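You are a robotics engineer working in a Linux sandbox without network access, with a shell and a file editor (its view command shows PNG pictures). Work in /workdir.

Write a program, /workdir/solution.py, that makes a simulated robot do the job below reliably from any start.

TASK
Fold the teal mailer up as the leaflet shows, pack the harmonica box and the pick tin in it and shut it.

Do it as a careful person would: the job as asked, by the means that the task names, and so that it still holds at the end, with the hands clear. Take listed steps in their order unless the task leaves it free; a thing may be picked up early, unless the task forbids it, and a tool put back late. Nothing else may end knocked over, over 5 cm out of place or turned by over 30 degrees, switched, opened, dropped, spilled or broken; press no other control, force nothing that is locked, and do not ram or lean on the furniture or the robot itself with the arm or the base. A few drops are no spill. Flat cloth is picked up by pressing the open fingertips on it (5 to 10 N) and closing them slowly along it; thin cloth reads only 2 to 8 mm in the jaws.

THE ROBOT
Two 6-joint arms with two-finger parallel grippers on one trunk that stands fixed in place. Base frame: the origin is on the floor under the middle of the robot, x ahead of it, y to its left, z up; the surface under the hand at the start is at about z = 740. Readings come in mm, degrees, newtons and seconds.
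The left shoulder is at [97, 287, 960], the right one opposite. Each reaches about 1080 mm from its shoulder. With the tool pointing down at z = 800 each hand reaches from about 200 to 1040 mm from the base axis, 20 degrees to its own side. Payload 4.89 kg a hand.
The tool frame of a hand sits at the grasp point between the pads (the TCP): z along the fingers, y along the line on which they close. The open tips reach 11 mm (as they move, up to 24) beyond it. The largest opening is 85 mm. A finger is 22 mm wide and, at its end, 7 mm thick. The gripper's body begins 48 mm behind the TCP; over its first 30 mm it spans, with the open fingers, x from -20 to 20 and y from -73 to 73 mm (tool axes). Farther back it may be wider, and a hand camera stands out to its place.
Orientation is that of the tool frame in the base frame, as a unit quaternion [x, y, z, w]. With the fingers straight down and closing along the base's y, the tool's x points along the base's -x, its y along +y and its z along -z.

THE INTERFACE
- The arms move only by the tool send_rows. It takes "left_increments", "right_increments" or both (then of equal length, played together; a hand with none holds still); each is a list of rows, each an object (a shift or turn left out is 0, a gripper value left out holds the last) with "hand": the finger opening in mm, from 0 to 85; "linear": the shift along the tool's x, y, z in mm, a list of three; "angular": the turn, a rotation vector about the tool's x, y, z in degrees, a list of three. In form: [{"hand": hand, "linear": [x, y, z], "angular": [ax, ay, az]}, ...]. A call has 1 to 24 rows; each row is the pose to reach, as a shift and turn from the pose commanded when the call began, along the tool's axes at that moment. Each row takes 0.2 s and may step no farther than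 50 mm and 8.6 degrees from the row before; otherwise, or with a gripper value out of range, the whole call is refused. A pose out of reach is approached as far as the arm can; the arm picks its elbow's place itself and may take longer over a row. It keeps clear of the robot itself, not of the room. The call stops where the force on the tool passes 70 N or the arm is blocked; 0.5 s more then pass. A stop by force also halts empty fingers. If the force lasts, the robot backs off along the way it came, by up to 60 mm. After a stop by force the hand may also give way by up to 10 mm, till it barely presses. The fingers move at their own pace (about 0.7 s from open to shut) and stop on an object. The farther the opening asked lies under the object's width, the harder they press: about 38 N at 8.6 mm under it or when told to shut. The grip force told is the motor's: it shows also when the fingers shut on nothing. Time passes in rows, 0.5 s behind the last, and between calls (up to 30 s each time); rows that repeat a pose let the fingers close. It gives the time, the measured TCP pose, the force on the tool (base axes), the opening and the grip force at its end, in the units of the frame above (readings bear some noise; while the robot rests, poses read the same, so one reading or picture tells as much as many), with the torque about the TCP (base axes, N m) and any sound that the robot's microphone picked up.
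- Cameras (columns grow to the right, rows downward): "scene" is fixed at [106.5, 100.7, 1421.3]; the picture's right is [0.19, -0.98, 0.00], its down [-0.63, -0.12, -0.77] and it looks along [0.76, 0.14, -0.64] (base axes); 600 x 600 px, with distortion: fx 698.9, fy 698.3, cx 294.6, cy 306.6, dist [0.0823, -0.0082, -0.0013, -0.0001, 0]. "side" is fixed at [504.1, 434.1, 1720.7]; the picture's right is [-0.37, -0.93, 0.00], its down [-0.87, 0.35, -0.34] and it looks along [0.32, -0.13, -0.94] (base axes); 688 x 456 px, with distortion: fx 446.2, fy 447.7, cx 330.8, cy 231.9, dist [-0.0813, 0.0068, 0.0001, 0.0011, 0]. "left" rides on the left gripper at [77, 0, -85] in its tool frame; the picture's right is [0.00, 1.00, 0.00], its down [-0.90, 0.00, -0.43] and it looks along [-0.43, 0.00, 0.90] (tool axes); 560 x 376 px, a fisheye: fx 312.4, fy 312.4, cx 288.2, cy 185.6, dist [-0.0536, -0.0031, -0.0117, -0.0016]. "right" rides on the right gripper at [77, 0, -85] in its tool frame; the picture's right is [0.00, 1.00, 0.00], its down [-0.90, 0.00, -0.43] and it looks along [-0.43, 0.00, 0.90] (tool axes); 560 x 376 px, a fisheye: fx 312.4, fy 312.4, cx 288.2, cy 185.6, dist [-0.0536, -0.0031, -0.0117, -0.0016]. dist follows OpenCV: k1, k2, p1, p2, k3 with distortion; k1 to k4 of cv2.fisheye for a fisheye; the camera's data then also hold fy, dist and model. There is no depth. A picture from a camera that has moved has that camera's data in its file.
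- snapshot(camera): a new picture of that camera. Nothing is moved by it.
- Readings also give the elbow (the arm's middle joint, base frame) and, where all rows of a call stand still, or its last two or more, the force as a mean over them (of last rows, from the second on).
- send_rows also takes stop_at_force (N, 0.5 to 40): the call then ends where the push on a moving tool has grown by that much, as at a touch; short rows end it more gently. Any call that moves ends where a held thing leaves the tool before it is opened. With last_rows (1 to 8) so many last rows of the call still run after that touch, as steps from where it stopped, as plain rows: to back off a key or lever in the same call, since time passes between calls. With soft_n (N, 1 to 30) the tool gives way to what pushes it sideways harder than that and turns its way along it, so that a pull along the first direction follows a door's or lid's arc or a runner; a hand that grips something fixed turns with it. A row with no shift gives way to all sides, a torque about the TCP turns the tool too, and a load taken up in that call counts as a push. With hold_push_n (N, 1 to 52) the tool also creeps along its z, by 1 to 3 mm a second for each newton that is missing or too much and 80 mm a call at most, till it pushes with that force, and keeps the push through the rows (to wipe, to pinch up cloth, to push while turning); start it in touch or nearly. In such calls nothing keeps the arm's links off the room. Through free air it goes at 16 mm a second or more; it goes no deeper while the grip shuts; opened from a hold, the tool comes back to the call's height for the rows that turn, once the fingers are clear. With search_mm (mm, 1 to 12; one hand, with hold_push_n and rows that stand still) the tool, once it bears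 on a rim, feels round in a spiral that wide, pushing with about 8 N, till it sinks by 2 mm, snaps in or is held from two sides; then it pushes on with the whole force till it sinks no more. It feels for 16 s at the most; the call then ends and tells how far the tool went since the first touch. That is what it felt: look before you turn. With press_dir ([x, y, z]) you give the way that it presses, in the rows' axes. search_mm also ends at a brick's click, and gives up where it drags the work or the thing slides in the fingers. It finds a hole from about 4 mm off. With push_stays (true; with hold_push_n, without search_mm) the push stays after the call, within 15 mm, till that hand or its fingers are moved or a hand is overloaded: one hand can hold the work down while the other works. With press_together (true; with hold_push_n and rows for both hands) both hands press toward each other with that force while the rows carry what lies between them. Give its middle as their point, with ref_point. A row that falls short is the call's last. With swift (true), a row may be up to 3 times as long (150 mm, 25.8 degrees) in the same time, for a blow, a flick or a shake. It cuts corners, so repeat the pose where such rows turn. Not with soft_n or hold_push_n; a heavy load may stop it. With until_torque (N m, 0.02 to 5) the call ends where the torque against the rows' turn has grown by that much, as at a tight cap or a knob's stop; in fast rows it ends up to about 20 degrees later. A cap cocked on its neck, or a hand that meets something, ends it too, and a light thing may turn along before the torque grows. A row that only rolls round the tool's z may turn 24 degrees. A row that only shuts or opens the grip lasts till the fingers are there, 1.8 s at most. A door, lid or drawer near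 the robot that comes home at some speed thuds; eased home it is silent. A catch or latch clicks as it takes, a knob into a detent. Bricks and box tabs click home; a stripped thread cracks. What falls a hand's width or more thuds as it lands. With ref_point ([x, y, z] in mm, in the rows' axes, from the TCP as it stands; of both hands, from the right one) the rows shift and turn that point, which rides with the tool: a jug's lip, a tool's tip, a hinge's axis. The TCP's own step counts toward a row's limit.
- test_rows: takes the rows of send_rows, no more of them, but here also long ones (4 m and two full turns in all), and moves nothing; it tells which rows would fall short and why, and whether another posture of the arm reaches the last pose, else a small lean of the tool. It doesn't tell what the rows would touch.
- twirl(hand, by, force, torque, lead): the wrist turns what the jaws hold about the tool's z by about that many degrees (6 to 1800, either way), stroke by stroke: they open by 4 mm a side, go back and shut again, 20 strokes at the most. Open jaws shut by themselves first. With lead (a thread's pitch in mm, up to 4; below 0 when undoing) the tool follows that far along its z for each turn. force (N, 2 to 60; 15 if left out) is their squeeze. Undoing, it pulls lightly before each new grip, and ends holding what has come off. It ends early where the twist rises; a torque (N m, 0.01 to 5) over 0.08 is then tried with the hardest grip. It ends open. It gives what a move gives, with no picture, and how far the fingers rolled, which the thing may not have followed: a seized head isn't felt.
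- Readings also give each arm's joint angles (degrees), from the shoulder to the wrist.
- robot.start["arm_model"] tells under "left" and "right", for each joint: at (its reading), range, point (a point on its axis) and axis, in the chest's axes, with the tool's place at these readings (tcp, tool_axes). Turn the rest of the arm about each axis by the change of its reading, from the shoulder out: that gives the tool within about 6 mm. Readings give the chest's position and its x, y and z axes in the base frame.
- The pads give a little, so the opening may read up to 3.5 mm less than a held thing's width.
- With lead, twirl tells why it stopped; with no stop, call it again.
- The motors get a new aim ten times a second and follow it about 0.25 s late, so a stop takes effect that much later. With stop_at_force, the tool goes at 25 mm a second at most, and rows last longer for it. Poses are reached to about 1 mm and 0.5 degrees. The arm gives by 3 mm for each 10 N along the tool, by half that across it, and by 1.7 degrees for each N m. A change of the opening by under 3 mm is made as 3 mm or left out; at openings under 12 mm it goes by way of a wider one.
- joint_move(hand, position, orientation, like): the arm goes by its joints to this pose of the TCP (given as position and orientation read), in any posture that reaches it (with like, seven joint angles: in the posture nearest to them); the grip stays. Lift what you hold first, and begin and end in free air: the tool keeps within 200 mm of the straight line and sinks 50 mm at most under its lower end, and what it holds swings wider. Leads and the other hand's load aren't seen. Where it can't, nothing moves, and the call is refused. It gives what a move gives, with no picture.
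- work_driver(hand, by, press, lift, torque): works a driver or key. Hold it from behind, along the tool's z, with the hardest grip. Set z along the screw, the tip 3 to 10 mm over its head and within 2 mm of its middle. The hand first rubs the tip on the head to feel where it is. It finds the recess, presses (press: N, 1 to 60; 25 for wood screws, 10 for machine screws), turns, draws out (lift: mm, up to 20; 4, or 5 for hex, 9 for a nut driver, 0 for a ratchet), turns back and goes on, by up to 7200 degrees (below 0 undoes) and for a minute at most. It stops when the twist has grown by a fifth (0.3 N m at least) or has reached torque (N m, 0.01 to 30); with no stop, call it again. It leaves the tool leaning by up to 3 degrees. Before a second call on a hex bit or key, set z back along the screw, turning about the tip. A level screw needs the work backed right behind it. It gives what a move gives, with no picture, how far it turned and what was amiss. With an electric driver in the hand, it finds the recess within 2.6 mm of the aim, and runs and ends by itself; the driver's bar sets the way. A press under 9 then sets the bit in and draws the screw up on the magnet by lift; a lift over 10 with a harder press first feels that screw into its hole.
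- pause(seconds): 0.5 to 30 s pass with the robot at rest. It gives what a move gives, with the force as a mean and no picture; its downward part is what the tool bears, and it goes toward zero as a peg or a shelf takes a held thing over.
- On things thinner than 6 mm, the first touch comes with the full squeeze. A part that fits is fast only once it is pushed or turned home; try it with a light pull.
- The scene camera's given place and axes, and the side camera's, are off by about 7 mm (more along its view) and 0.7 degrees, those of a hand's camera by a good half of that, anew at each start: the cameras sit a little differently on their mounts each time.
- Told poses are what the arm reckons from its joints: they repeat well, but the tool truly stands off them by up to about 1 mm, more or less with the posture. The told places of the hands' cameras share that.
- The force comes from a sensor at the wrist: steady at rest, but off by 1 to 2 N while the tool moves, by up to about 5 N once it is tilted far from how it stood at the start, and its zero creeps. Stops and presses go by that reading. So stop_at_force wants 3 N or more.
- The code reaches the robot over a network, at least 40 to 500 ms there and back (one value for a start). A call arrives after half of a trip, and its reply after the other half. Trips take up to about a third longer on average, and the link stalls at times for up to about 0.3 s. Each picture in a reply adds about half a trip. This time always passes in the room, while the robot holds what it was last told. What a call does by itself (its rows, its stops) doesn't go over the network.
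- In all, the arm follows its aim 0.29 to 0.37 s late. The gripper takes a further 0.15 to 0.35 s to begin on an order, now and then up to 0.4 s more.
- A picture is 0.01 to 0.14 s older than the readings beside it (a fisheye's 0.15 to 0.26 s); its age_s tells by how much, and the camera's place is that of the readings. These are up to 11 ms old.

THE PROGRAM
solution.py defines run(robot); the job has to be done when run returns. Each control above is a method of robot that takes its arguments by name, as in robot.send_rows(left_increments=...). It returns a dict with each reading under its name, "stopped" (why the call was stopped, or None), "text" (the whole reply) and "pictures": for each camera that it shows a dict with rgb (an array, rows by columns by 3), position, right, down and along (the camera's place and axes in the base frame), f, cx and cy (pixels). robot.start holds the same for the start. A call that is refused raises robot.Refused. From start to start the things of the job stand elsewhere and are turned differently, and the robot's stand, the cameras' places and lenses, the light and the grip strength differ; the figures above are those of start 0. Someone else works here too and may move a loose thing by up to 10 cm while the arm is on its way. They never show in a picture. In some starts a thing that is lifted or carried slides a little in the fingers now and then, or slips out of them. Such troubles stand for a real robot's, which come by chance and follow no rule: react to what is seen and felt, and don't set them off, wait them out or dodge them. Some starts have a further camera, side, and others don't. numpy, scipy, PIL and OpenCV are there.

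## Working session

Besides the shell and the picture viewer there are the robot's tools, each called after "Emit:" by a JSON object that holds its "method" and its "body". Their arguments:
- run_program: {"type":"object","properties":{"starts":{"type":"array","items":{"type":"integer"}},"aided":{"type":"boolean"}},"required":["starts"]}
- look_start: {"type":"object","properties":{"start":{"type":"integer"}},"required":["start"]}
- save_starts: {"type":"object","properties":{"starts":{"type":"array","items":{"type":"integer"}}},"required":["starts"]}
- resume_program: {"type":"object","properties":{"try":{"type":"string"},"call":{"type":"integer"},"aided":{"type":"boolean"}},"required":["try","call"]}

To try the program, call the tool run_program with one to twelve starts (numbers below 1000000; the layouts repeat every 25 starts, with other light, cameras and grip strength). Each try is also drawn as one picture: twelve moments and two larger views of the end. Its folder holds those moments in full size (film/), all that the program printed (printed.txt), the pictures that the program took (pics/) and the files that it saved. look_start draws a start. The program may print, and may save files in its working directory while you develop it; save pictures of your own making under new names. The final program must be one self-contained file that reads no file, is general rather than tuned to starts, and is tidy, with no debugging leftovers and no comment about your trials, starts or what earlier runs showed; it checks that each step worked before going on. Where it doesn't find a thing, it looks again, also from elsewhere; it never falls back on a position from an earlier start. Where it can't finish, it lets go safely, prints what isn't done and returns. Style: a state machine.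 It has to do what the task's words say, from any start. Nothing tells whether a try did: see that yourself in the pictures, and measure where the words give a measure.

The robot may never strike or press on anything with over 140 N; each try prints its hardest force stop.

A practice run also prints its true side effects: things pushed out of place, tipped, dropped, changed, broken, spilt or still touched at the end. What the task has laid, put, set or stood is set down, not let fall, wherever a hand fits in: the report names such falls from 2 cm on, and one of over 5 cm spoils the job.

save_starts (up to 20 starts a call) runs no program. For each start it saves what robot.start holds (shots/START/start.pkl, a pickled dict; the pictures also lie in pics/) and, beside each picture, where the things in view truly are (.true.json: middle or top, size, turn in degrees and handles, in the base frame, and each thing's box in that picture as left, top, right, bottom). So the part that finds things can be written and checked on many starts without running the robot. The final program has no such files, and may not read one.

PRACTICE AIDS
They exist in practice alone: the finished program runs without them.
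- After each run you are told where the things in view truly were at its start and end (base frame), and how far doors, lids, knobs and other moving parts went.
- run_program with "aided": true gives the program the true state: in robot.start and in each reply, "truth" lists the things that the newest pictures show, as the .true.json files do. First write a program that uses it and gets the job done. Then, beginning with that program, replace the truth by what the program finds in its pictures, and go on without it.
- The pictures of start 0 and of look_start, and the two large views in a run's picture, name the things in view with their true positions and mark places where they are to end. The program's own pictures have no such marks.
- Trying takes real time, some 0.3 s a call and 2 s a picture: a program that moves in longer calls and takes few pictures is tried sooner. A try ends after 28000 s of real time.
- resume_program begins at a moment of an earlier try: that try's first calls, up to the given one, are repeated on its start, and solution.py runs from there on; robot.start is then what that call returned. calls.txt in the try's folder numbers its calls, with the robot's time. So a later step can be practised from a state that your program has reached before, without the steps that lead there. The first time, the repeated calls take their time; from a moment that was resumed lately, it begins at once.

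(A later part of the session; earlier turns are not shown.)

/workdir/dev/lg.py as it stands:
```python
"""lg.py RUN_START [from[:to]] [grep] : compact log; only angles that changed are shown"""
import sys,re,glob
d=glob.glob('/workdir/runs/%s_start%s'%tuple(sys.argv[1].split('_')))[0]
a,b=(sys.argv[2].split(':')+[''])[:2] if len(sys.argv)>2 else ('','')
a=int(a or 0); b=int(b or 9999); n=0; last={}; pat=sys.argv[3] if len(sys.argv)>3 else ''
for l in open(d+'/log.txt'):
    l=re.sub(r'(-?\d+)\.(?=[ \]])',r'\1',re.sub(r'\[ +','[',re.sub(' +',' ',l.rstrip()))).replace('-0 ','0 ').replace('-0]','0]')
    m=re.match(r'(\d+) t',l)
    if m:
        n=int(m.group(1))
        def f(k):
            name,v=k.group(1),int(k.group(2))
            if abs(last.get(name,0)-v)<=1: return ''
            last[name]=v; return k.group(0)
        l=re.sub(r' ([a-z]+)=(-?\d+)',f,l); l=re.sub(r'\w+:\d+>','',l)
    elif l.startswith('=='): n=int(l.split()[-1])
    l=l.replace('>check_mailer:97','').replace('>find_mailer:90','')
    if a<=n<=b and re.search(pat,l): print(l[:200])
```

```bash
cd /workdir; ls runs/041_start305 | head; grep -n "SETBACK" runs/041_start305/printed.txt; python3 dev/lg.py 041_305 0:999 | grep -n -B14 -A30 "SETBACK the right hand's" | cut -c1-170
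```

```text
calls.txt
film
film.png
log.txt
pics
printed.txt
readings.pkl
sees.pkl
solution.py
state_000.pkl
131-162 t301 fold_wings:561 box[-1 1 1] y-1 t0 L[0 -1 1] R[0 1 -1] w43.9/43.9
132-163 t306 hover:89 box[-1 1 1] y-1 t0 L[0 0 1] R[0 1 0] w85.1/85.1
133- see fold_wings:563>find_mailer:117 True 0.98 err[-0.3 0.6] y-0.5 moved 0.3 l=-22/-23 t=55/57 lw=102/104 rw=103/102 0.5s
134-== fetch_item side -1 call 166
135- see pick tin False ['0.00', '0.75'] err[0.3 -1.4 8 ] y0.2 t0
136-169 t312 hover:89 box[0 1 1] y0 t0 L[1 -1 0] R[0 0 0] w85.1/85.1
137- see pick tin True ['0.98', '0.73'] err[-0.3 -0.1 8 ] y0.1 t0
138-== pack_item side -1 call 171
139-172 t315 hover:89 box[0 1 1] y0 t0 L[0 0 0] R[0 0 0] w85.1/85.1
140-173 t318 approach:230 box[0 1 1] y0 t0 L[0 0 0] R[0 1 0] w85.1/85.1
141- see pick tin True ['0.99'] err[-0.3 0.4 8 ] y0.3 t0
142-175 t321 pick:248 box[0 1 1] y0 t0 L[0 0 1] R[0 1 0] w85.1/85.1
143-176 t324 pick:249 box[0 1 1] y0 t0 L[1 0 1] R[0 1 0] w85.1/85.1
144-177 t326 pick:251 box[0 1 1] y0 t0 L[0 0 0] R[0 1 1] w85.1/56.3
145:!! SETBACK the right hand's grip reads 56.3 mm
146-178 t327 let_go:215 box[0 1 1] y0 t0 L[0 0 1] R[0 1 1] w85.1/56.3
147-179 t328 let_go:215 box[0 1 1] y0 t0 L[0 0 1] R[0 1 1] w85.1/76.3
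148-180 t329 let_go:222 box[0 1 1] y0 t0 L[0 0 0] R[0 1 1] w85.1/76.3
149-181 t332 let_go:222 box[0 1 1] y0 t0 L[1 0 1] R[0 0 0] w85.1/76.3
150-== check_packed side -1 call 181
151-182 t335 check_packed:615 box[0 1 1] y0 t0 L[1 0 0] R[0 1 1] w85.1/85.1
152- see check_packed:616>check_mailer:124 True 0.98 err[-0.7 1.1] y-0.9 moved 0.6 0.1s
153- see pick tin False ['0.00'] err[48.9 34.6 5 ] y2.3 t0
154-!! SETBACK the pick tin is not in the mailer
155-187 t338 let_go:215 box[-1 1 1] y-1 t0 L[1 0 0] R[0 1 1] w85.1/85.1
156-188 t339 let_go:215 box[-1 1 1] y-1 t0 L[1 0 0] R[0 1 1] w85.1/85.1
157-189 t340 let_go:222 box[-1 1 1] y-1 t0 L[1 0 0] R[0 1 1] w85.1/85.1
158-190 t342 let_go:222 box[-1 1 1] y-1 t0 L[1 0 0] R[0 1 1] w85.1/85.1
159-== fetch_item side -1 call 190
160- see pick tin True ['0.00', '0.80'] err[0 -0.3 8 ] y2.5 t0
161-== pack_item side -1 call 192
162-193 t345 hover:89 box[-1 1 1] y-1 t0 L[1 0 0] R[0 1 1] w85.1/85.1
163-194 t348 approach:230 box[-1 1 1] y-1 t0 L[1 0 0] R[0 0 0] w85.1/85.1
164- see pick tin True ['0.99'] err[-0.1 0.3 8 ] y-0.0 t0
165-196 t351 pick:248 box[-1 1 1] y-1 t0 L[1 0 0] R[1 1 1] w85.1/85.1
166-197 t354 pick:249 box[-1 1 1] y-1 t0 L[0 0 1] R[1 1 0] w85.1/85.1
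167-198 t356 pick:251 box[-1 1 1] y-1 t0 L[1 0 0] R[1 1 0] w85.1/61.2
168-199 t358 pack_item:602 box[-1 1 1] y-1 t0 L[1 0 0] R[0 1 0] w85.1/61.2
169- see pack_item:603>check_mailer:124 True 0.98 err[-1 1.1] y-0.7 moved 0.3 0.1s
170-203 t364 pack_item:604 box[-1 1 1] y-1 t0 L[1 0 0] R[0 1 0] w85.1/60.8
171-204 t366 pack_item:606 box[-1 1 1] y-1 t0 L[1 0 0] R[0 0 1] w85.1/60.8 stopped in row 7 (right hand): the force on the tool changed
172-205 t367 pack_item:608 box[-1 1 1] y-1 t0 L[1 0 0] R[0 0 0] w85.1/66.1
173-206 t369 pack_item:609 box[-1 1 1] y-1 t0 L[1 0 0] R[0 1 0] w85.1/66.1
174-== check_packed side -1 call 206
175-207 t372 check_packed:615 box[-1 1 1] y-1 t0 L[1 0 0] R[0 0 0] w85.1/85.1
```

```bash
cd /workdir; cat src/d_arms.py
```

```text
# ---------------------------------------------------------------- the arms

HANDS = ("left", "right")
SHOULDER = {"left": vec(60, 420, 0), "right": vec(60, -420, 0)}
CLEAR_HEIGHT = 240.0
FORCE_LIMIT = 45.0
JAWS = [(x, y, z) for x in (-11, 11) for y in (-9, 9) for z in (-55, 26)]
BALL = np.array([unit(way) for way in product((-1, 0, 1), repeat=3) if any(way)])


class Setback(Exception):
    """A step did not go as planned."""


class Flaw(Setback):
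    """A fold has not come out as it should, but the mailer is still held as believed."""


def tip_reach(width):
    """How far the fingertips stand beyond the TCP at this opening."""
    return math.sqrt(57.5**2 - (width / 2 - 5.7) ** 2) - 32.8


def tool_axes(z, x):
    z = unit(z)
    x = unit(x - z * (z @ x))
    return np.column_stack([x, np.cross(z, x), z])


def pointing_down(heading, lean=0.0):
    """Tool axes with the camera facing the heading and the fingers leaning that way."""
    return rotation(Z * heading) @ rotation(-Y * lean) @ tool_axes(-Z, -X)


def tips_at(point, axes, width=0.0, offset=(0, 0)):
    return frame(axes, point - axes @ vec(*offset, tip_reach(width)))


def touching(point, axes, push, width=0.0):
    """The pose in which the fingertips' leading corner, for this push, lies at the point."""
    lead = np.clip(8 * axes.T @ unit(push), -1, 1)
    return tips_at(point, axes, width, (11 * lead[0], (7 + width / 2) * lead[1]))


def backed(pose, length):
    return pose @ shift(0, 0, -length)


def raised(pose, height):
    return shift(0, 0, height) @ pose


def from_shoulder(hand, point):
    return vec(*point[:2], 0) - SHOULDER[hand]


def within_reach(hand, point, radius):
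    out = from_shoulder(hand, point)
    return point - unit(out) * max(0.0, np.linalg.norm(out) - radius)


class Arms:
    """Plays paths of poses (base frame) and watches over forces and what the hands hold."""

    def __init__(self, robot):
        self.robot, self.reading = robot, dict(robot.start)
        self.aim = {hand: self.pose(hand) for hand in HANDS}
        self.holds = {}
        self.clicked = False

    def pose(self, hand):
        return frame(Rotation.from_quat(self.reading[hand + "_orientation"]).as_matrix(),
                     self.reading[hand + "_position"])

    def opening(self, hand):
        return self.reading[hand + "_opening"]

    def force(self, hand):
        return vec(*self.reading[hand + "_force"])

    def links(self, hand):
        """Clouds of points that each enclose a piece of the arm, from its shoulder to its gripper."""
        model, motion, joints = self.reading["arm_model"][hand], shift(*self.reading["chest position"]), []
        turns = np.subtract(self.reading[hand + "_joint angles"], model["at"])
        for point, axis, turn in zip(model["point"], model["axis"], turns):
            joints.append(apply(motion, point))
            motion = motion @ about(point, axis, turn) if any(axis) else motion
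        base, shoulder, _, elbow, *wrist = joints
        chain = [shoulder, elbow + shoulder - base, elbow, *wrist, apply(self.pose(hand), (0, 0, -160))]
        for start, end, radius in zip(chain, chain[1:], (95, 95, 80, 78, 75, 65)):
            for near, far in ((0, 0.5), (0.5, 1)):
                yield np.vstack([start + part * (end - start) + radius * BALL for part in (near, far)])

    def take(self, reply):
        self.reading.update(reply)
        self.clicked |= "click" in str(reply.get("heard", ""))
        return reply

    def rows(self, paths, speed):
        """Cut the paths into rows, so that the hands pass their waypoints together."""
        length = max(len(path) for path in paths.values())
        here, rows = {hand: self.aim[hand] for hand in paths}, []
        for k in range(length):
            there = {hand: path[min(k, len(path) - 1)] for hand, path in paths.items()}
            count = math.ceil(max(max(distance(here[hand], there[hand]) / speed, 1e-3,
                                      np.linalg.norm(turn_of(inverse(here[hand]) @ there[hand])) / 8.2)
                                  for hand in paths))
            rows += [{hand: blend(here[hand], there[hand], part) for hand in paths}
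                     for part in steps(0, 1, 1.0001 / count)]
            here = there
        return rows

    def send(self, rows, grip, **options):
        increments = {}
        for hand in rows[0]:
            moves = [inverse(self.aim[hand]) @ row[hand] for row in rows]
            opening = {"hand": float(grip[hand])} if hand in grip else {}
            increments[hand + "_increments"] = [
                {"linear": move[:3, 3].tolist(), "angular": turn_of(move).tolist(), **opening}
                for move in moves]
        try:
            reply = self.take(self.robot.send_rows(**increments, **options))
        except self.robot.Refused as refusal:
            raise Setback(f"a move was refused ({refusal})") from refusal
        trouble = reply["stopped"] or next((key for key in reply if "out of reach" in key), None)
        self.aim.update({hand: self.pose(hand) for hand in HANDS} if trouble else rows[-1])
        return trouble

    def move(self, paths, grip=None, speed=45.0):
        """speed is in mm a row; grip gives openings that are asked for as the move begins."""
        grip, rows, before = grip or {}, self.rows(paths, speed), dict(self.aim)
        restarts = 0
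        while rows:
            batch, rows = rows[:24], rows[24:]
            trouble = self.send(batch, grip)
            self.check()
            if trouble:
                restarts += 1
                if "left the tool" not in trouble or restarts > 5:
                    raise Setback(f"a move ended early ({trouble})")
                # Fingers that lift off a surface end the call as a lost load does. Both hands
                # then take up their aims again, as the resting one may have had to press.
                gaps = [sum(distance(row[hand], self.aim[hand]) for hand in row) for row in batch]
                rest = [{**before, **row} for row in batch[int(np.argmin(gaps)):] + rows]
                rows = self.rows({hand: [row[hand] for row in rest] for hand in HANDS}, speed)

    def check(self):
        for hand in HANDS:
            if hand in self.holds and self.opening(hand) < self.holds[hand]:
                del self.holds[hand]
                raise Setback(f"the {hand} hand has lost its hold")
            if np.linalg.norm(self.force(hand)) > FORCE_LIMIT:
                raise Setback(f"the {hand} hand has met something")

    def set_fingers(self, hand, width):
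        self.holds.pop(hand, None)
        self.move({hand: [self.aim[hand]]}, {hand: width})

    def grasp(self, hand, width, least, most):
        """Close the fingers; from now on the opening has to stay over least."""
        self.set_fingers(hand, width)
        if not least < self.opening(hand) < most:
            raise Setback(f"the {hand} hand's grip reads {self.opening(hand):.1f} mm")
        self.holds[hand] = least

    def lower(self, hand, depth):
        """Sink slowly till the hand or its load bears on something; tell what depth is left."""
        goal = raised(self.aim[hand], -depth)
        self.send(self.rows({hand: [goal]}, max(2.0, depth / 12)), {}, stop_at_force=5)
        self.check()
        return self.aim[hand][2, 3] - goal[2, 3]

    def travel(self, goals, grip=None, height=CLEAR_HEIGHT, then=None):
        """Go up, across at a clear height and down to the goals, then along further paths."""
        def lifted(pose):
            return raised(pose, max(0.0, TABLE_Z + height + 24 - pose[2, 3]))

        paths = {}
        for hand, goal in goals.items():
            start, end = lifted(self.aim[hand]), lifted(goal)
            middle = blend(start, end, 0.5)
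            if np.linalg.norm(turn_of(inverse(start) @ end)) > 130:
                middle[:3, :3] = pointing_down(0)  # the short way round may pass the wrist's limit
            paths[hand] = [start, middle, end, goal] + (then or {}).get(hand, [])
        self.move(paths, grip)

    def pause(self, seconds):
        self.take(self.robot.pause(seconds=seconds))
```

```bash
cd /workdir; cat src/a_geometry.py src/b_things.py src/e_poses.py
```

```text
import math
from collections import Counter
from itertools import product

import cv2
import numpy as np
from scipy.spatial.transform import Rotation

# ---------------------------------------------------------------- geometry
# Lengths are in mm, angles in degrees; a pose is a 4 x 4 matrix.

X, Y, Z = np.eye(3)
ORIGIN = np.zeros(3)
TABLE_Z = 740.0
TABLE_YAW = -135.0


def vec(*values):
    return np.array(values, float)


def unit(v):
    return np.asarray(v, float) / np.linalg.norm(v)


def cos_sin(angle):
    return math.cos(math.radians(angle)), math.sin(math.radians(angle))


def wrap(angle, period=360):
    return (angle + period / 2) % period - period / 2


def steps(start, end, size):
    """Evenly spaced values after start, up to and including end."""
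    return list(np.linspace(start, end, max(1, math.ceil(abs(end - start) / size)) + 1)[1:])


def rotation(turn):
    return cv2.Rodrigues(np.radians(np.asarray(turn, float)))[0]


def turn_of(pose):
    return np.degrees(Rotation.from_matrix(pose[:3, :3]).as_rotvec())


def yaw_of(pose):
    return math.degrees(math.atan2(pose[1, 0], pose[0, 0]))


def frame(axes, point):
    pose = np.eye(4)
    pose[:3, :3], pose[:3, 3] = axes, point
    return pose


def shift(*point):
    return frame(np.eye(3), point)


def about(point, axis, angle):
    axes = rotation(unit(axis) * angle)
    return frame(axes, point - axes @ point)


def planar(x, y, yaw, z=0.0):
    return frame(rotation(Z * yaw), (x, y, z))


def inverse(pose):
    return frame(pose[:3, :3].T, -pose[:3, :3].T @ pose[:3, 3])


def apply(pose, points):
    return np.asarray(points, float) @ pose[:3, :3].T + pose[:3, 3]


def blend(a, b, part):
    axes = a[:3, :3] @ rotation(part * turn_of(inverse(a) @ b))
    return frame(axes, a[:3, 3] * (1 - part) + b[:3, 3] * part)


def distance(a, b):
    return float(np.linalg.norm(a[:3, 3] - b[:3, 3]))


# ---------------------------------------------------------------- the things
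# The mailer's frame sits under the middle of its floor: y runs toward the lid and x to the
# right. A side is +1 (right) or -1 (left). A fold's angle is 0 where the card is flat.

CARD = 3.0
HALF_LENGTH, HALF_WIDTH = 83.1, 45.5
EAR_X, WING_X, LID_Y, TUCK_Y = 80.0, 71.4, 106.4, 194.0
SIDE_NAME = {1: "right", -1: "left"}


def rectangle(x0, x1, y0, y1):
    return [(x0, y0), (x1, y0), (x1, y1), (x0, y1)]


def mailer_panels():
    """Each panel's parent, a point on its crease, the crease's axis and its flat outline."""
    tuck = [(66.8, TUCK_Y), (66.8, 231), (60.5, 244), (48, 249.3)]
    ear = [(EAR_X, 48), (116, 48), (120.6, 54), (120.6, 88.7), (97, 102.7), (EAR_X, 104.4)]
    wing = [(WING_X, 108.7), (87, 113.7), (97, 118.5), (109, 129), (118, 140),
            (123, 149), (123, 169.2), (WING_X, 187.7)]
    panels = {
        "floor": (None, None, None, rectangle(-HALF_LENGTH, HALF_LENGTH, -HALF_WIDTH, HALF_WIDTH)),
        "front": ("floor", (0, -HALF_WIDTH), -X, rectangle(-EAR_X, EAR_X, -105.5, -HALF_WIDTH)),
        "back": ("floor", (0, HALF_WIDTH), X, rectangle(-EAR_X, EAR_X, HALF_WIDTH, LID_Y)),
        "lid": ("back", (0, LID_Y), X, rectangle(-WING_X, WING_X, LID_Y, TUCK_Y)),
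        "tuck": ("lid", (0, TUCK_Y), X, tuck + [(-x, y) for x, y in tuck[::-1]]),
    }
    for side, name in SIDE_NAME.items():
        for part, parent, outline in (
                ("front ear", "front", [(x, -y) for x, y in ear]),
                ("back ear", "back", ear),
                ("wing", "lid", wing),
                ("outer", "floor", rectangle(HALF_LENGTH, 144.3, -46.5, 46.5)),
                ("top", name + " outer", rectangle(144.3, 151.1, -42.5, 42.5)),
                ("inner", name + " top", [(151.1, -42.5), (209.7, -39.5), (209.7, 39.5), (151.1, 42.5)])):
            outline = [(side * x, y) for x, y in outline]
            panels[f"{name} {part}"] = (parent, (outline[0][0], 0), -side * Y, outline)
    return panels


PANELS = mailer_panels()
# A side flap has three creases. Once rolled over, it is either locked or springs back curled.
FLAP = {side: (name + " outer", name + " top", name + " inner") for side, name in SIDE_NAME.items()}
LOCKED = (90.0, 84.0, 96.0)
ROLLED_SHAPES = [LOCKED] + [(outer, 54, inner) for outer in (50, 70) for inner in (15, 38, 62)]
# The lid and its tuck flap: sprung open, or with the flap part or all of the way in.
LID_SHAPES = [(lid, 60) for lid in range(-20, 60, 10)] + [(lid, 88) for lid in range(56, 92, 5)]


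def crease(panel, angle):
    """The motion of a panel against its parent when it is folded by the angle."""
    _, point, axis, _ = PANELS[panel]
    return about(vec(*point, CARD / 2), axis, angle)


def ring(outline, z, spacing):
    """Points along a closed outline, and the same points moved a little along it."""
    points, ahead = [], []
    for a, b in zip(outline, outline[1:] + outline[:1]):
        a, b = vec(*a, z), vec(*b, z)
        count = max(1, round(np.linalg.norm(b - a) / spacing))
        points += [a + (b - a) * (k + 0.5) / count for k in range(count)]
        ahead += [point + unit(b - a) for point in points[-count:]]
    return np.array([points, ahead])


class Thing:
    """A coloured thing on the table, with what is believed of its place in `state`."""

    def __init__(self, name, colour):
        self.name, self.colour = name, colour
        self.state = {"x": 0.0, "y": 0.0, "yaw": 0.0}

    def pose(self, state=None):
        state = state or self.state
        return planar(state["x"], state["y"], state["yaw"], TABLE_Z + state.get("z", 0.0))

    def put(self, pose):
        self.state.update(x=pose[0, 3], y=pose[1, 3], yaw=yaw_of(pose))


class Mailer(Thing):
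    """The card as a tree of panels; the state also holds the angle of each fold.

    The floor's angle tells how far the mailer has tipped over onto its back wall.
    """

    period = 360

    def __init__(self):
        super().__init__("mailer", "teal")
        self.state.update(dict.fromkeys(PANELS, 0.0))
        self.faces = {(panel, z): (np.array([(x, y, z) for x, y in data[3]]), ring(data[3], z, 5))
                      for panel, data in PANELS.items() for z in (0.0, CARD)}

    def frames(self, state):
        frames = {"floor": self.pose(state) @ crease("back", -state["floor"])}
        for panel, (parent, *_) in PANELS.items():
            if parent:
                frames[panel] = frames[parent] @ crease(panel, state[panel])
        return frames

    def parts(self, frames, eye):
        """The faces turned to the eye: each one's frame name, corners and outline points."""
        for panel, pose in frames.items():
            upper = (eye - pose[:3, 3]) @ pose[:3, 2] > CARD / 2
            yield (panel, *self.faces[panel, CARD if upper else 0.0])


class Item(Thing):
    """A small block. Of one with dull sides, only the top counts as coloured."""

    period = 180

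    def __init__(self, name, colour, size, corner, bright_sides):
        super().__init__(name, colour)
        self.length, self.width, self.height = size
        x, y = self.length / 2, self.width / 2
        half = [(x, corner - y), (x, y - corner), (x - corner, y), (corner - x, y)]
        outline = half + [(-a, -b) for a, b in half]
        levels = (0.0, self.height) if bright_sides else (self.height,)
        self.corners = np.array([(a, b, z) for a, b in outline for z in levels])
        self.outline = np.concatenate([ring(outline, z, 3) for z in levels], axis=1)

    def frames(self, state):
        return {"body": self.pose(state)}

    def parts(self, frames, eye):
        yield "body", self.corners, self.outline


# ---------------------------------------------------------------- hand poses, in the mailer's frame

WING_ROLL = ((116, -10), (117, -2), (115, 10), (109, 23), (98, 32), (86, 37), (75, 38), (64, 36),
             (54, 30), (47, 23))
WING_RELEASE = ((20, [(47, 91, 17)] * 2), (44, [(52, 95, 38)] * 4 + [(78, 99, 38), (140, 125, 38)]))
LID_PRESS = ((68, 10), (73, 3), (79, 0), (85, 0), (90, 0))
OVER_FLAP = ((90, 72.5, 38), (82.5, 72.5, 30), (78, 68.5, 18), (76.5, 65.5, 6))
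OVER_CURL = ((90, 62, 38), (88, 66, 38), (84, 68, 36), (81, 67.5, 22), (78.5, 64, 8))
TOP_CREASE = ((76.3, 58, -3), *[(76.3, 51, -5)] * 6, (76.3, 62, 0), (77, 67.5, 0))
CURL_ENTRY = ((150, 76, 50), (115, 70, 50), (85, 70, 48), (63, 70, 42), (58, 65, 30))
INNER_ROLL = ((59, 64, 8), (58, 57, 8), (56, 49, 6), (54, 40, 3), (52, 30, 0), (51.5, 19, 0))
SIDE_SWEEP = ((12, 116, 50), (20, 115, 50), (30, 113, 50), (40, 112, 50), (50, 110, 50), (60, 106, 50),
              (70, 100, 45), (80, 92, 40), (91, 84, 36))
LID_LEAN = -25.0


def leaning_in(side, lean):
    """Tool axes of a hand that reaches in from its side, with its camera to the front."""
    co, si = cos_sin(lean)
    return tool_axes((-side * si, 0, -co), -Y)


def front_pinch(side):
    """A pinch on the front wall, in the wall's own frame. It leaves room for the other hand."""
    x, lean = (32, 27) if side > 0 else (38, 30)
    co, si = cos_sin(lean)
    return tips_at(vec(side * x, -80, CARD / 2), tool_axes((-side * si, co, 0), X), CARD)


def back_anchor(height):
    """A fingertip that pins the flat back wall down, clear of the floor as that swings up."""
    return touching(vec(45, 76, CARD + height), tool_axes((-0.75, -0.7, -1), -Z), -Z)


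def ear_push(side, wall, wall_angle, angle):
    """A fingertip behind the wall's ear when that is folded by the angle."""
    slant = max(0.0, 90 - wall_angle)
    up = np.interp(slant, (0, 50), (27, 38)) + HALF_WIDTH
    out = np.interp(angle, (60, 85, 125, 150), (30, 24, 24, 28))
    ear = crease(wall, wall_angle) @ crease(f"{SIDE_NAME[side]} {wall} ear", angle)
    point = apply(ear, (side * (EAR_X + out), up if wall == "back" else -up, 0))
    swerve = rotation(Z * side * angle * (0.06 if wall == "front" else -0.06))
    return touching(point, swerve @ rotation(-X * slant / 5) @ leaning_in(side, 58 - slant / 4), ear[:3, 2])


def ear_view(side):
    """From here the camera sees an ear that sticks out against the table, beside the side flap."""
    return tips_at(vec(side * 170, 40, 105), tool_axes((-side * 0.58, -0.32, -0.75), -Y))


def side_scoop(side, x, z):
    return touching(vec(side * x, -15, z), leaning_in(side, 50), -Z)


def side_push(side, angle, out, lean, bend=0.0):
    """A fingertip under the side flap, with its outer wall at the angle and the rest bent on."""
    flap = crease(SIDE_NAME[side] + " outer", angle) @ crease(SIDE_NAME[side] + " top", bend)
    return touching(apply(flap, (side * (HALF_LENGTH + out), -15, 0)), leaning_in(side, lean), flap[:3, 2])


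def inner_finger(side, x, z, width, lean=0.0):
    """The hand astride a side wall, with the pad of its inner finger at x and z.

    On the left, which is folded last, it also leans forward to clear the raised lid.
    """
    tilt, lift = (14, 2.5) if side < 0 else (0, 0)
    axes = rotation(X * tilt) @ leaning_in(side, lean)
    return tips_at(vec(side * x, -3, z + lift), axes, width, (0, side * width / 2))


def wall_top_press(side, x, z):
    return touching(vec(side * x, -8, z), tool_axes((-0.2 * side, 0.25, -1), -Y), -Z)


def wall_view(side):
    """From straight above, a side wall that leans out shows against the table."""
    return wall_top_press(side, 88, 160)


def lid_push(angle, x=45.0):
    """The right fingertip behind the tuck flap, with the back wall and the lid at the angle."""
    back = crease("back", angle)
    return touching(apply(back, (x, 218, -1)), tool_axes((-0.76, -0.5, -0.42), -Y), back[:3, 2])


def lid_frame(lid):
    return crease("back", 90) @ crease("lid", lid)


def tuck_pinch(lid, tuck):
    return lid_frame(lid) @ crease("tuck", tuck) @ tips_at(vec(-30, 232, CARD / 2), tool_axes(-Y, -X), CARD)


def wing_hand(side, x, z, ahead, width, lean=60.0):
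    """The hand astride the lid's side edge, with its front pad so far ahead of the lid."""
    co, si = cos_sin(lean)
    axes = tool_axes((-side * si, 0, -co), vec(side, 0, -1))
    return (about(vec(0, HALF_WIDTH, 62.4), X, LID_LEAN)
            @ tips_at(vec(side * x, HALF_WIDTH - ahead + width / 2, z), axes, width))


def packing_hand(hand, width, x, y, z, tilt):
    """The hand with an item that lies along the mailer, tilted forward to clear the lid."""
    return tips_at(vec(x, y, z), rotation(X * tilt) @ pointing_down(90 if hand == "right" else 0), width)


def box_anchor(z):
    """Both right fingertips on top of the right wall."""
    return tips_at(vec(87, 0, z), tool_axes((-0.34, 0, -0.94), X), 56)


def lid_span(lid, width, tilt):
    """One finger behind the lid and the other ahead of the tuck flap."""
    co, si = cos_sin(tilt)
    span = vec(0, -co, -si)
    point = apply(lid_frame(lid), (0, LID_Y + 60, 0)) + span * width / 2
    return tips_at(point, tool_axes(np.cross(X, span), -X), width)


def lid_view():
    """The left camera looks along the shut lid from low down, where a gap shows best."""
    return tips_at(vec(-130, -10, 135), tool_axes((0.57, 0, -0.82), -X), 85)


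def span_for(lid, tuck):
    """The width and tilt at which the fingers hold the tuck flap at this angle."""
    span = (apply(lid_frame(lid) @ crease("tuck", tuck), (0, TUCK_Y + 33, 0))
            - apply(lid_frame(lid), (0, LID_Y + 60, 0)))
    return float(np.linalg.norm(span)), math.degrees(math.atan2(-span[2], -span[1]))
```

```bash
cd /workdir; cat src/c_vision.py; cat dev/build.py
```

```text
# ---------------------------------------------------------------- vision

CAMERAS = ("scene", "left", "right")
MOUNT_SPREAD = {"scene": (10, 1.0), "left": (5, 0.5), "right": (5, 0.5)}
PLACE_SPREAD = {"x": 10.0, "y": 10.0, "yaw": 5.0}
ITEM_HUES = {"yellow": (6, 36), "red": (-55, -14)}
FULL = 251.0


def shades(red, green, blue):
    """Hue, saturation and value."""
    return cv2.split(cv2.cvtColor(np.float32(np.dstack([red, green, blue])) / 256, cv2.COLOR_RGB2HSV))


def sample(image, pixels):
    """Bilinear samples of an image at a table of pixel places; 0 outside it."""
    pixels = pixels.astype(np.float32)
    return cv2.remap(image, pixels[..., 0], pixels[..., 1], cv2.INTER_LINEAR)


class View:
    """A picture with its lens, and its colours sorted against the colour of the wood."""

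    def __init__(self, camera, picture, mounts):
        self.camera, self.lens, self.mounts = camera, picture, mounts
        self.told = frame(np.column_stack([picture[k] for k in ("right", "down", "along")]),
                          picture["position"])
        self.rgb = cv2.GaussianBlur(np.asarray(picture["rgb"], np.float32), (0, 0), 0.7) + 1
        red, green, blue = cv2.split(self.rgb)
        hue, saturation, value = shades(red, green, blue)
        warm = (hue > 15) & (hue < 55) & (saturation > 0.15) & (value > 0.1)
        warm = warm if warm.any() else value > 0
        true = warm & (red < FULL) if (warm & (red < FULL)).any() else warm
        ratio = max(np.median((green - blue)[true]), 1.0) / max(np.median((red - green)[true]), 1.0)
        # Overexposed wood runs out of red, which would make it look yellow. The items glare.
        around = cv2.medianBlur(np.uint8(np.where(warm, green, np.median(green[warm])) - 1), 151)
        bright = green > np.minimum(1.15 * around, 0.25 * around + 192)
        burnt = (red >= FULL) & ~bright & (green - blue < 1.45 * np.median((green - blue)[warm]))
        red = np.where(burnt, np.maximum(red, green + (green - blue) / ratio), red)
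        hue, saturation, value = shades(red, green, blue)
        usual = np.median(saturation[warm])
        # Shade makes a colour stronger and redder.
        tint = wrap(hue - np.median(hue[warm]) + 15 * np.maximum(saturation - usual - 0.1, 0))
        lit = (saturation > 0.14) & (value > 0.25 * np.median(value[warm]))
        self.masks = {colour: np.where(lit, (tint > low) & (tint < high), bright)
                      for colour, (low, high) in ITEM_HUES.items()}
        self.masks["teal"] = (hue > 135) & (hue < 190) & (saturation > 0.25) & (value > 0.05)
        self.wood = (lit & (tint > -14) & (tint < 6) & (saturation > 0.5 * usual)
                     & (value > 0.35 * np.median(value[warm])))
        # These measures are 0 on wood, lit or shaded, and rise with the colour's share of a pixel.
        yellow = green - blue - ratio * (red - green)
        self.measures = {"teal": green - np.median((green / red)[warm]) * red,
                         "yellow": yellow, "red": -yellow}

    def pose(self, mounts=None):
        error = [(mounts or self.mounts)[self.camera, k] for k in range(6)]
        return self.told @ frame(rotation(error[3:]), error[:3])

    def project(self, points, mounts=None):
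        x, y, z = np.moveaxis(apply(inverse(self.pose(mounts)), points), -1, 0)
        lens, k = self.lens, self.lens.get("dist", np.zeros(5))
        if lens.get("model") == "fisheye":
            radius = np.hypot(x, y) + 1e-9
            off_axis = np.arctan2(radius, z)
            seen, t = off_axis < 1.05, np.minimum(off_axis, 1.2)
            scale = t * (1 + t**2 * (k[0] + t**2 * (k[1] + t**2 * (k[2] + t**2 * k[3])))) / radius
            u, v = x * scale, y * scale
        else:
            a, b = np.clip(x / np.maximum(z, 1), -1, 1), np.clip(y / np.maximum(z, 1), -1, 1)
            r2 = a * a + b * b
            seen, scale = r2 < 1, 1 + r2 * (k[0] + r2 * (k[1] + r2 * k[4]))
            u = a * scale + 2 * k[2] * a * b + k[3] * (r2 + 2 * a * a)
            v = b * scale + 2 * k[3] * a * b + k[2] * (r2 + 2 * b * b)
        push = np.where(seen, 1.0, 1.5)
        return np.stack([lens["f"] * u * push + lens["cx"],
                         lens.get("fy", lens["f"]) * v * push + lens["cy"]], -1)

    def hide(self, points):
        """Take no notice of what shows within the outline of these points."""
        rays = apply(inverse(self.pose()), points)
        ahead = rays[:, 2] / np.linalg.norm(rays, axis=1)
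        if ahead.max() > 0.5:
            outline = cv2.convexHull(np.int32(self.project(np.asarray(points)[ahead > 0.1])))
            clear = cv2.fillConvexPoly(np.zeros(self.wood.shape, np.uint8), outline, 1) == 0
            for mask in (self.wood, *self.masks.values()):
                mask &= clear

    def ground(self, colour):
        """What shows where a thing of this colour is not, as opposed to what may hide it."""
        return self.wood if colour == "teal" else self.wood | self.masks["teal"]

    def evidence(self, colour):
        return self.masks[colour].astype(np.float32) - self.ground(colour)

    def silhouette(self, thing, state):
        mask, frames = np.zeros(self.wood.shape, np.uint8), thing.frames(state)
        for name, corners, outline in thing.parts(frames, self.pose()[:3, 3]):
            pixels = self.project(apply(frames[name], np.vstack([corners, outline[0]])))
            cv2.fillConvexPoly(mask, cv2.convexHull(np.int32(pixels * 8)), 1, shift=3)
        return mask

    def tally(self, thing, state):
        """Pixels that bear the state out, and pixels that speak against it."""
        inside = self.silhouette(thing, state)
        own = self.masks[thing.colour]
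        near = cv2.dilate(inside, np.ones((25, 25), np.uint8)) > cv2.dilate(inside, None)
        core = cv2.erode(inside, None) > 0
        return vec((own & core).sum(), (self.ground(thing.colour) & core).sum() + (own & near).sum())

    def edges(self, thing, state, reach):
        """Points on the thing's silhouette, with the colour edge found across each of them."""
        frames, covered = thing.frames(state), self.silhouette(thing, state).astype(np.float32)
        own, ground = np.float32(self.masks[thing.colour]), np.float32(self.ground(thing.colour))
        offsets = np.arange(-reach - 4, reach + 4.1, 0.5)
        for name, _, outline in thing.parts(frames, self.pose()[:3, 3]):
            pixels, ahead = self.project(apply(frames[name], outline))
            normals = (ahead - pixels)[:, ::-1] * (1, -1)
            normals /= np.linalg.norm(normals, axis=1, keepdims=True) + 1e-9
            normals *= np.sign(((pixels - pixels.mean(0)) * normals).sum(1))[:, None]
            lines = pixels[:, None] + offsets[:, None] * normals[:, None]
            free = sample(covered, lines[:, len(offsets) // 2 + 3:][:, :7]).max(1) < 0.5
            level = sample(self.measures[thing.colour], lines)
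            fall = level[:, 6:-10] - level[:, 10:-6]
            fall *= (sample(own, lines)[:, 2:-14] > 0.5) & (sample(ground, lines)[:, 16:] > 0.5)
            best = fall.argmax(1)
            good = free & (fall.max(1) > 0.2 * np.abs(level).max(1)) & (fall.max(1) > 2)
            weight = np.where(np.abs(np.arange(fall.shape[1]) - best[:, None]) <= 3,
                              np.maximum(fall - 0.5 * fall.max(1, keepdims=True), 0), 0)[good]
            if good.any():
                found = weight @ offsets[8:-8] / weight.sum(1)
                yield name, outline[0][good], pixels[good] + found[:, None] * normals[good], normals[good]


def agreement(thing, views, state=None):
    """The share of the telling pixels that bear the state out."""
    pro, contra = sum(view.tally(thing, state or thing.state) for view in views)
    return pro / (pro + contra + 30)


def refine(thing, views, spread, reaches=(9, 5, 3), mounts=()):
    """Fit the state's entries named in spread, and the named cameras' mounts, to the edges.

    Returns the number of edge points that fit and the uncertainty left in each entry.
    """
    spread = dict(spread)
    spread.update({(camera, k): MOUNT_SPREAD[camera][k // 3] for camera in mounts for k in range(6)})
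    known = {**views[0].mounts, **thing.state}
    keys, sigma = list(spread), vec(*spread.values())
    prior = vec(*[known[key] for key in keys])
    centre = np.where([key in views[0].mounts for key in keys], -prior / sigma, 0)
    change = np.zeros(len(keys))

    def values(change):
        return {**known, **dict(zip(keys, prior + change * sigma))}

    def misses(change):
        state = values(change)
        frames = thing.frames(state)
        return np.concatenate([((view.project(np.vstack([apply(frames[name], points)
                                                         for name, points, *_ in parts]), state)
                                 - targets) * normals).sum(1) for view, parts, targets, normals in matches])

    for reach in reaches:
        matches = []
        for view in views:
            parts = list(view.edges(thing, thing.state, reach))
            if parts:
                matches.append((view, parts, *(np.vstack([part[k] for part in parts]) for k in (2, 3))))
        if not matches:
            return 0, spread
        miss = misses(change)
        slope = np.column_stack([(misses(change + 0.01 * row) - miss) / 0.01 for row in np.eye(len(keys))])
        step = np.zeros(len(keys))
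        for width in np.geomspace(reach, reach / 4, 5):
            weight = 0.3 / (1 + ((miss + slope @ step) / width) ** 2) ** 2
            normal = slope.T @ (weight[:, None] * slope) + np.eye(len(keys))
            step = -np.linalg.solve(normal, slope.T @ (weight * miss) + change - centre)
        change = change + step
        for key, value in zip(keys, prior + change * sigma):
            (views[0].mounts if key in views[0].mounts else thing.state)[key] = value
    doubt = np.sqrt(np.diag(np.linalg.inv(normal))) * sigma
    return int((np.abs(miss + slope @ step) < 1.5).sum()), dict(zip(keys, doubt))


def scan(thing, views, folds, choices):
    """Set the folds to the choice of angles that the pictures favour; in doubt they stay."""
    def merit(choice):
        pro, contra = sum(view.tally(thing, {**thing.state, **choice}) for view in views)
        return pro - contra

    choices = [dict(zip(folds, np.array(choice, float, ndmin=1))) for choice in choices]
    merits = [merit(choice) for choice in choices]
    if max(merits) > merit({}) + 40:
        thing.state.update(choices[int(np.argmax(merits))])


def search(thing, views, area, yaws, height, cell):
    """Move the thing to where its silhouette best covers its colour.

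    area is a pose on the table with the half sizes of the patch in which its origin may lie.
    """
    centre, *half = area
    margin = int((270 if isinstance(thing, Mailer) else 90) / cell)
    xs, ys = (np.arange(-int(h / cell) - margin, int(h / cell) + margin + 1) * cell for h in half)
    grid = np.stack(np.broadcast_arrays(xs[None], ys[:, None], height), -1)
    maps = [sample(view.evidence(thing.colour), view.project(apply(centre, grid))) for view in views]
    origin, best = apply(inverse(centre), thing.pose()[:3, 3]), (-np.inf,)
    for yaw in yaws:
        frames, score = thing.frames({**thing.state, "yaw": yaw}), 0
        for view, evidence in zip(views, maps):
            eye = apply(inverse(centre), view.pose()[:3, 3])
            stamp = np.zeros((2 * margin + 1,) * 2, np.float32)
            for name, corners, _ in thing.parts(frames, view.pose()[:3, 3]):
                rays = apply(inverse(centre) @ frames[name], corners) - eye
                cast = eye + rays * (height - eye[2]) / np.minimum(rays[:, 2:], -1) - origin
                cv2.fillConvexPoly(stamp, cv2.convexHull(np.int32(cast[:, :2] / cell + margin + 0.5)), 1)
            if isinstance(thing, Item):  # an item's colour has to end where the item does
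                stamp -= 0.4 * (cv2.dilate(stamp, np.ones((5, 5), np.uint8)) - stamp)
            score = score + cv2.matchTemplate(evidence, stamp, cv2.TM_CCORR)
        _, top, _, (column, row) = cv2.minMaxLoc(score)
        best = max(best, (top, yaw, xs[column + margin], ys[row + margin]))
    x, y, _ = apply(centre, (*best[2:], 0))
    thing.state.update(x=x, y=y, yaw=best[1])


def find_table_edge(views):
    """The near edge is the step in brightness that all views put on one line of the table's plane.

    Returns a frame on that edge, with y into the table, and how far it stands out from other lines.
    """
    along, across = np.arange(-1100.0, -300.0, 4), np.arange(0.0, 400.0)
    grid = np.stack(np.broadcast_arrays(along[None] + 700, across[:, None], 0), -1)
    poses = [planar(0, 0, TABLE_YAW, TABLE_Z) @ planar(-700, 0, turn) for turn in range(-4, 5)]
    scores = np.zeros((len(poses), len(across) - 10))
    for view in views:
        light = np.log(view.rgb[..., 1])
        for pose, score in zip(poses, scores):
            pixels = view.project(apply(pose, grid))
            level, wood = sample(light, pixels), sample(view.wood.astype(np.float32), pixels)
            teal = sample(view.masks["teal"].astype(np.float32), pixels)
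            usable = (wood[10:] > 0.9) & (level[:-10] > 0) & (teal[:-10] + teal[5:-5] == 0)
            step = np.clip(level[7:-3] - level[3:-7], -0.25, 0.25) * usable
            strength = np.abs(step.reshape(len(step), -1, 10).sum(2)).sum(1) / (usable.sum(1) + 20)
            score += np.log(strength + 0.02) / len(views)
    turn, row = np.unravel_index(scores.argmax(), scores.shape)
    rivals = scores[turn][np.abs(np.arange(scores.shape[1]) - row) > 25]
    return poses[turn] @ shift(700, across[row + 5], 0), scores.max() - rivals.max()


"""build.py final | dev [stop=STATE] [resume=runs/NNN_startS:CALL]"""
import sys,glob,re,base64,os
parts=[open(f).read() for f in sorted(glob.glob('/workdir/src/*.py'))]
src=''.join(parts)
def dev(args):
    job=parts[-1]; states=re.findall(r'    def (\w+)\(self\):',job[job.index('# ---- states'):])
    s=src+open('/workdir/dev/shim.py').read()+'\n_STATES=%r\n_JOB_LINE=%d\n_SHIM_LINE=%d\n'%(states,''.join(parts[:-1]).count('\n'),src.count('\n'))
    for a in args:
        k,v=a.split('=')
        if k=='stop': s+='STOP_AT=%r\n'%(v if ',' not in v else (v.split(',')[0],int(v.split(',')[1])),)
        if k=='fine': s+='FINE=%r\n'%v
        if k=='attempts': s+='ATTEMPTS=%s\n'%v
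        if k=='resume':
            d,c=v.split(':'); s+='RESUME.append((%d,%r))\n'%(int(c),base64.b64encode(open('/workdir/%s/state_%03d.pkl'%(d,int(c)),'rb').read()))
    return s
if __name__=='__main__':
    s=src if sys.argv[1]=='final' else dev(sys.argv[2:]); compile(s,'solution.py','exec'); open('/workdir/solution.py','w').write(s); print(sys.argv[1],s.count('\n'),'lines')
```

```bash
cd /workdir; python3 dev/build.py final; awk 'length>110' solution.py | wc -l; python3 -m pyflakes solution.py 2>&1 | head; grep -n -i -E "truth|debug|start[0-9]|trial|open\(" solution.py; cp solution.py tmp/final_042.py
```

```text
final 1439 lines
0
python3.13: No module named pyflakes
```

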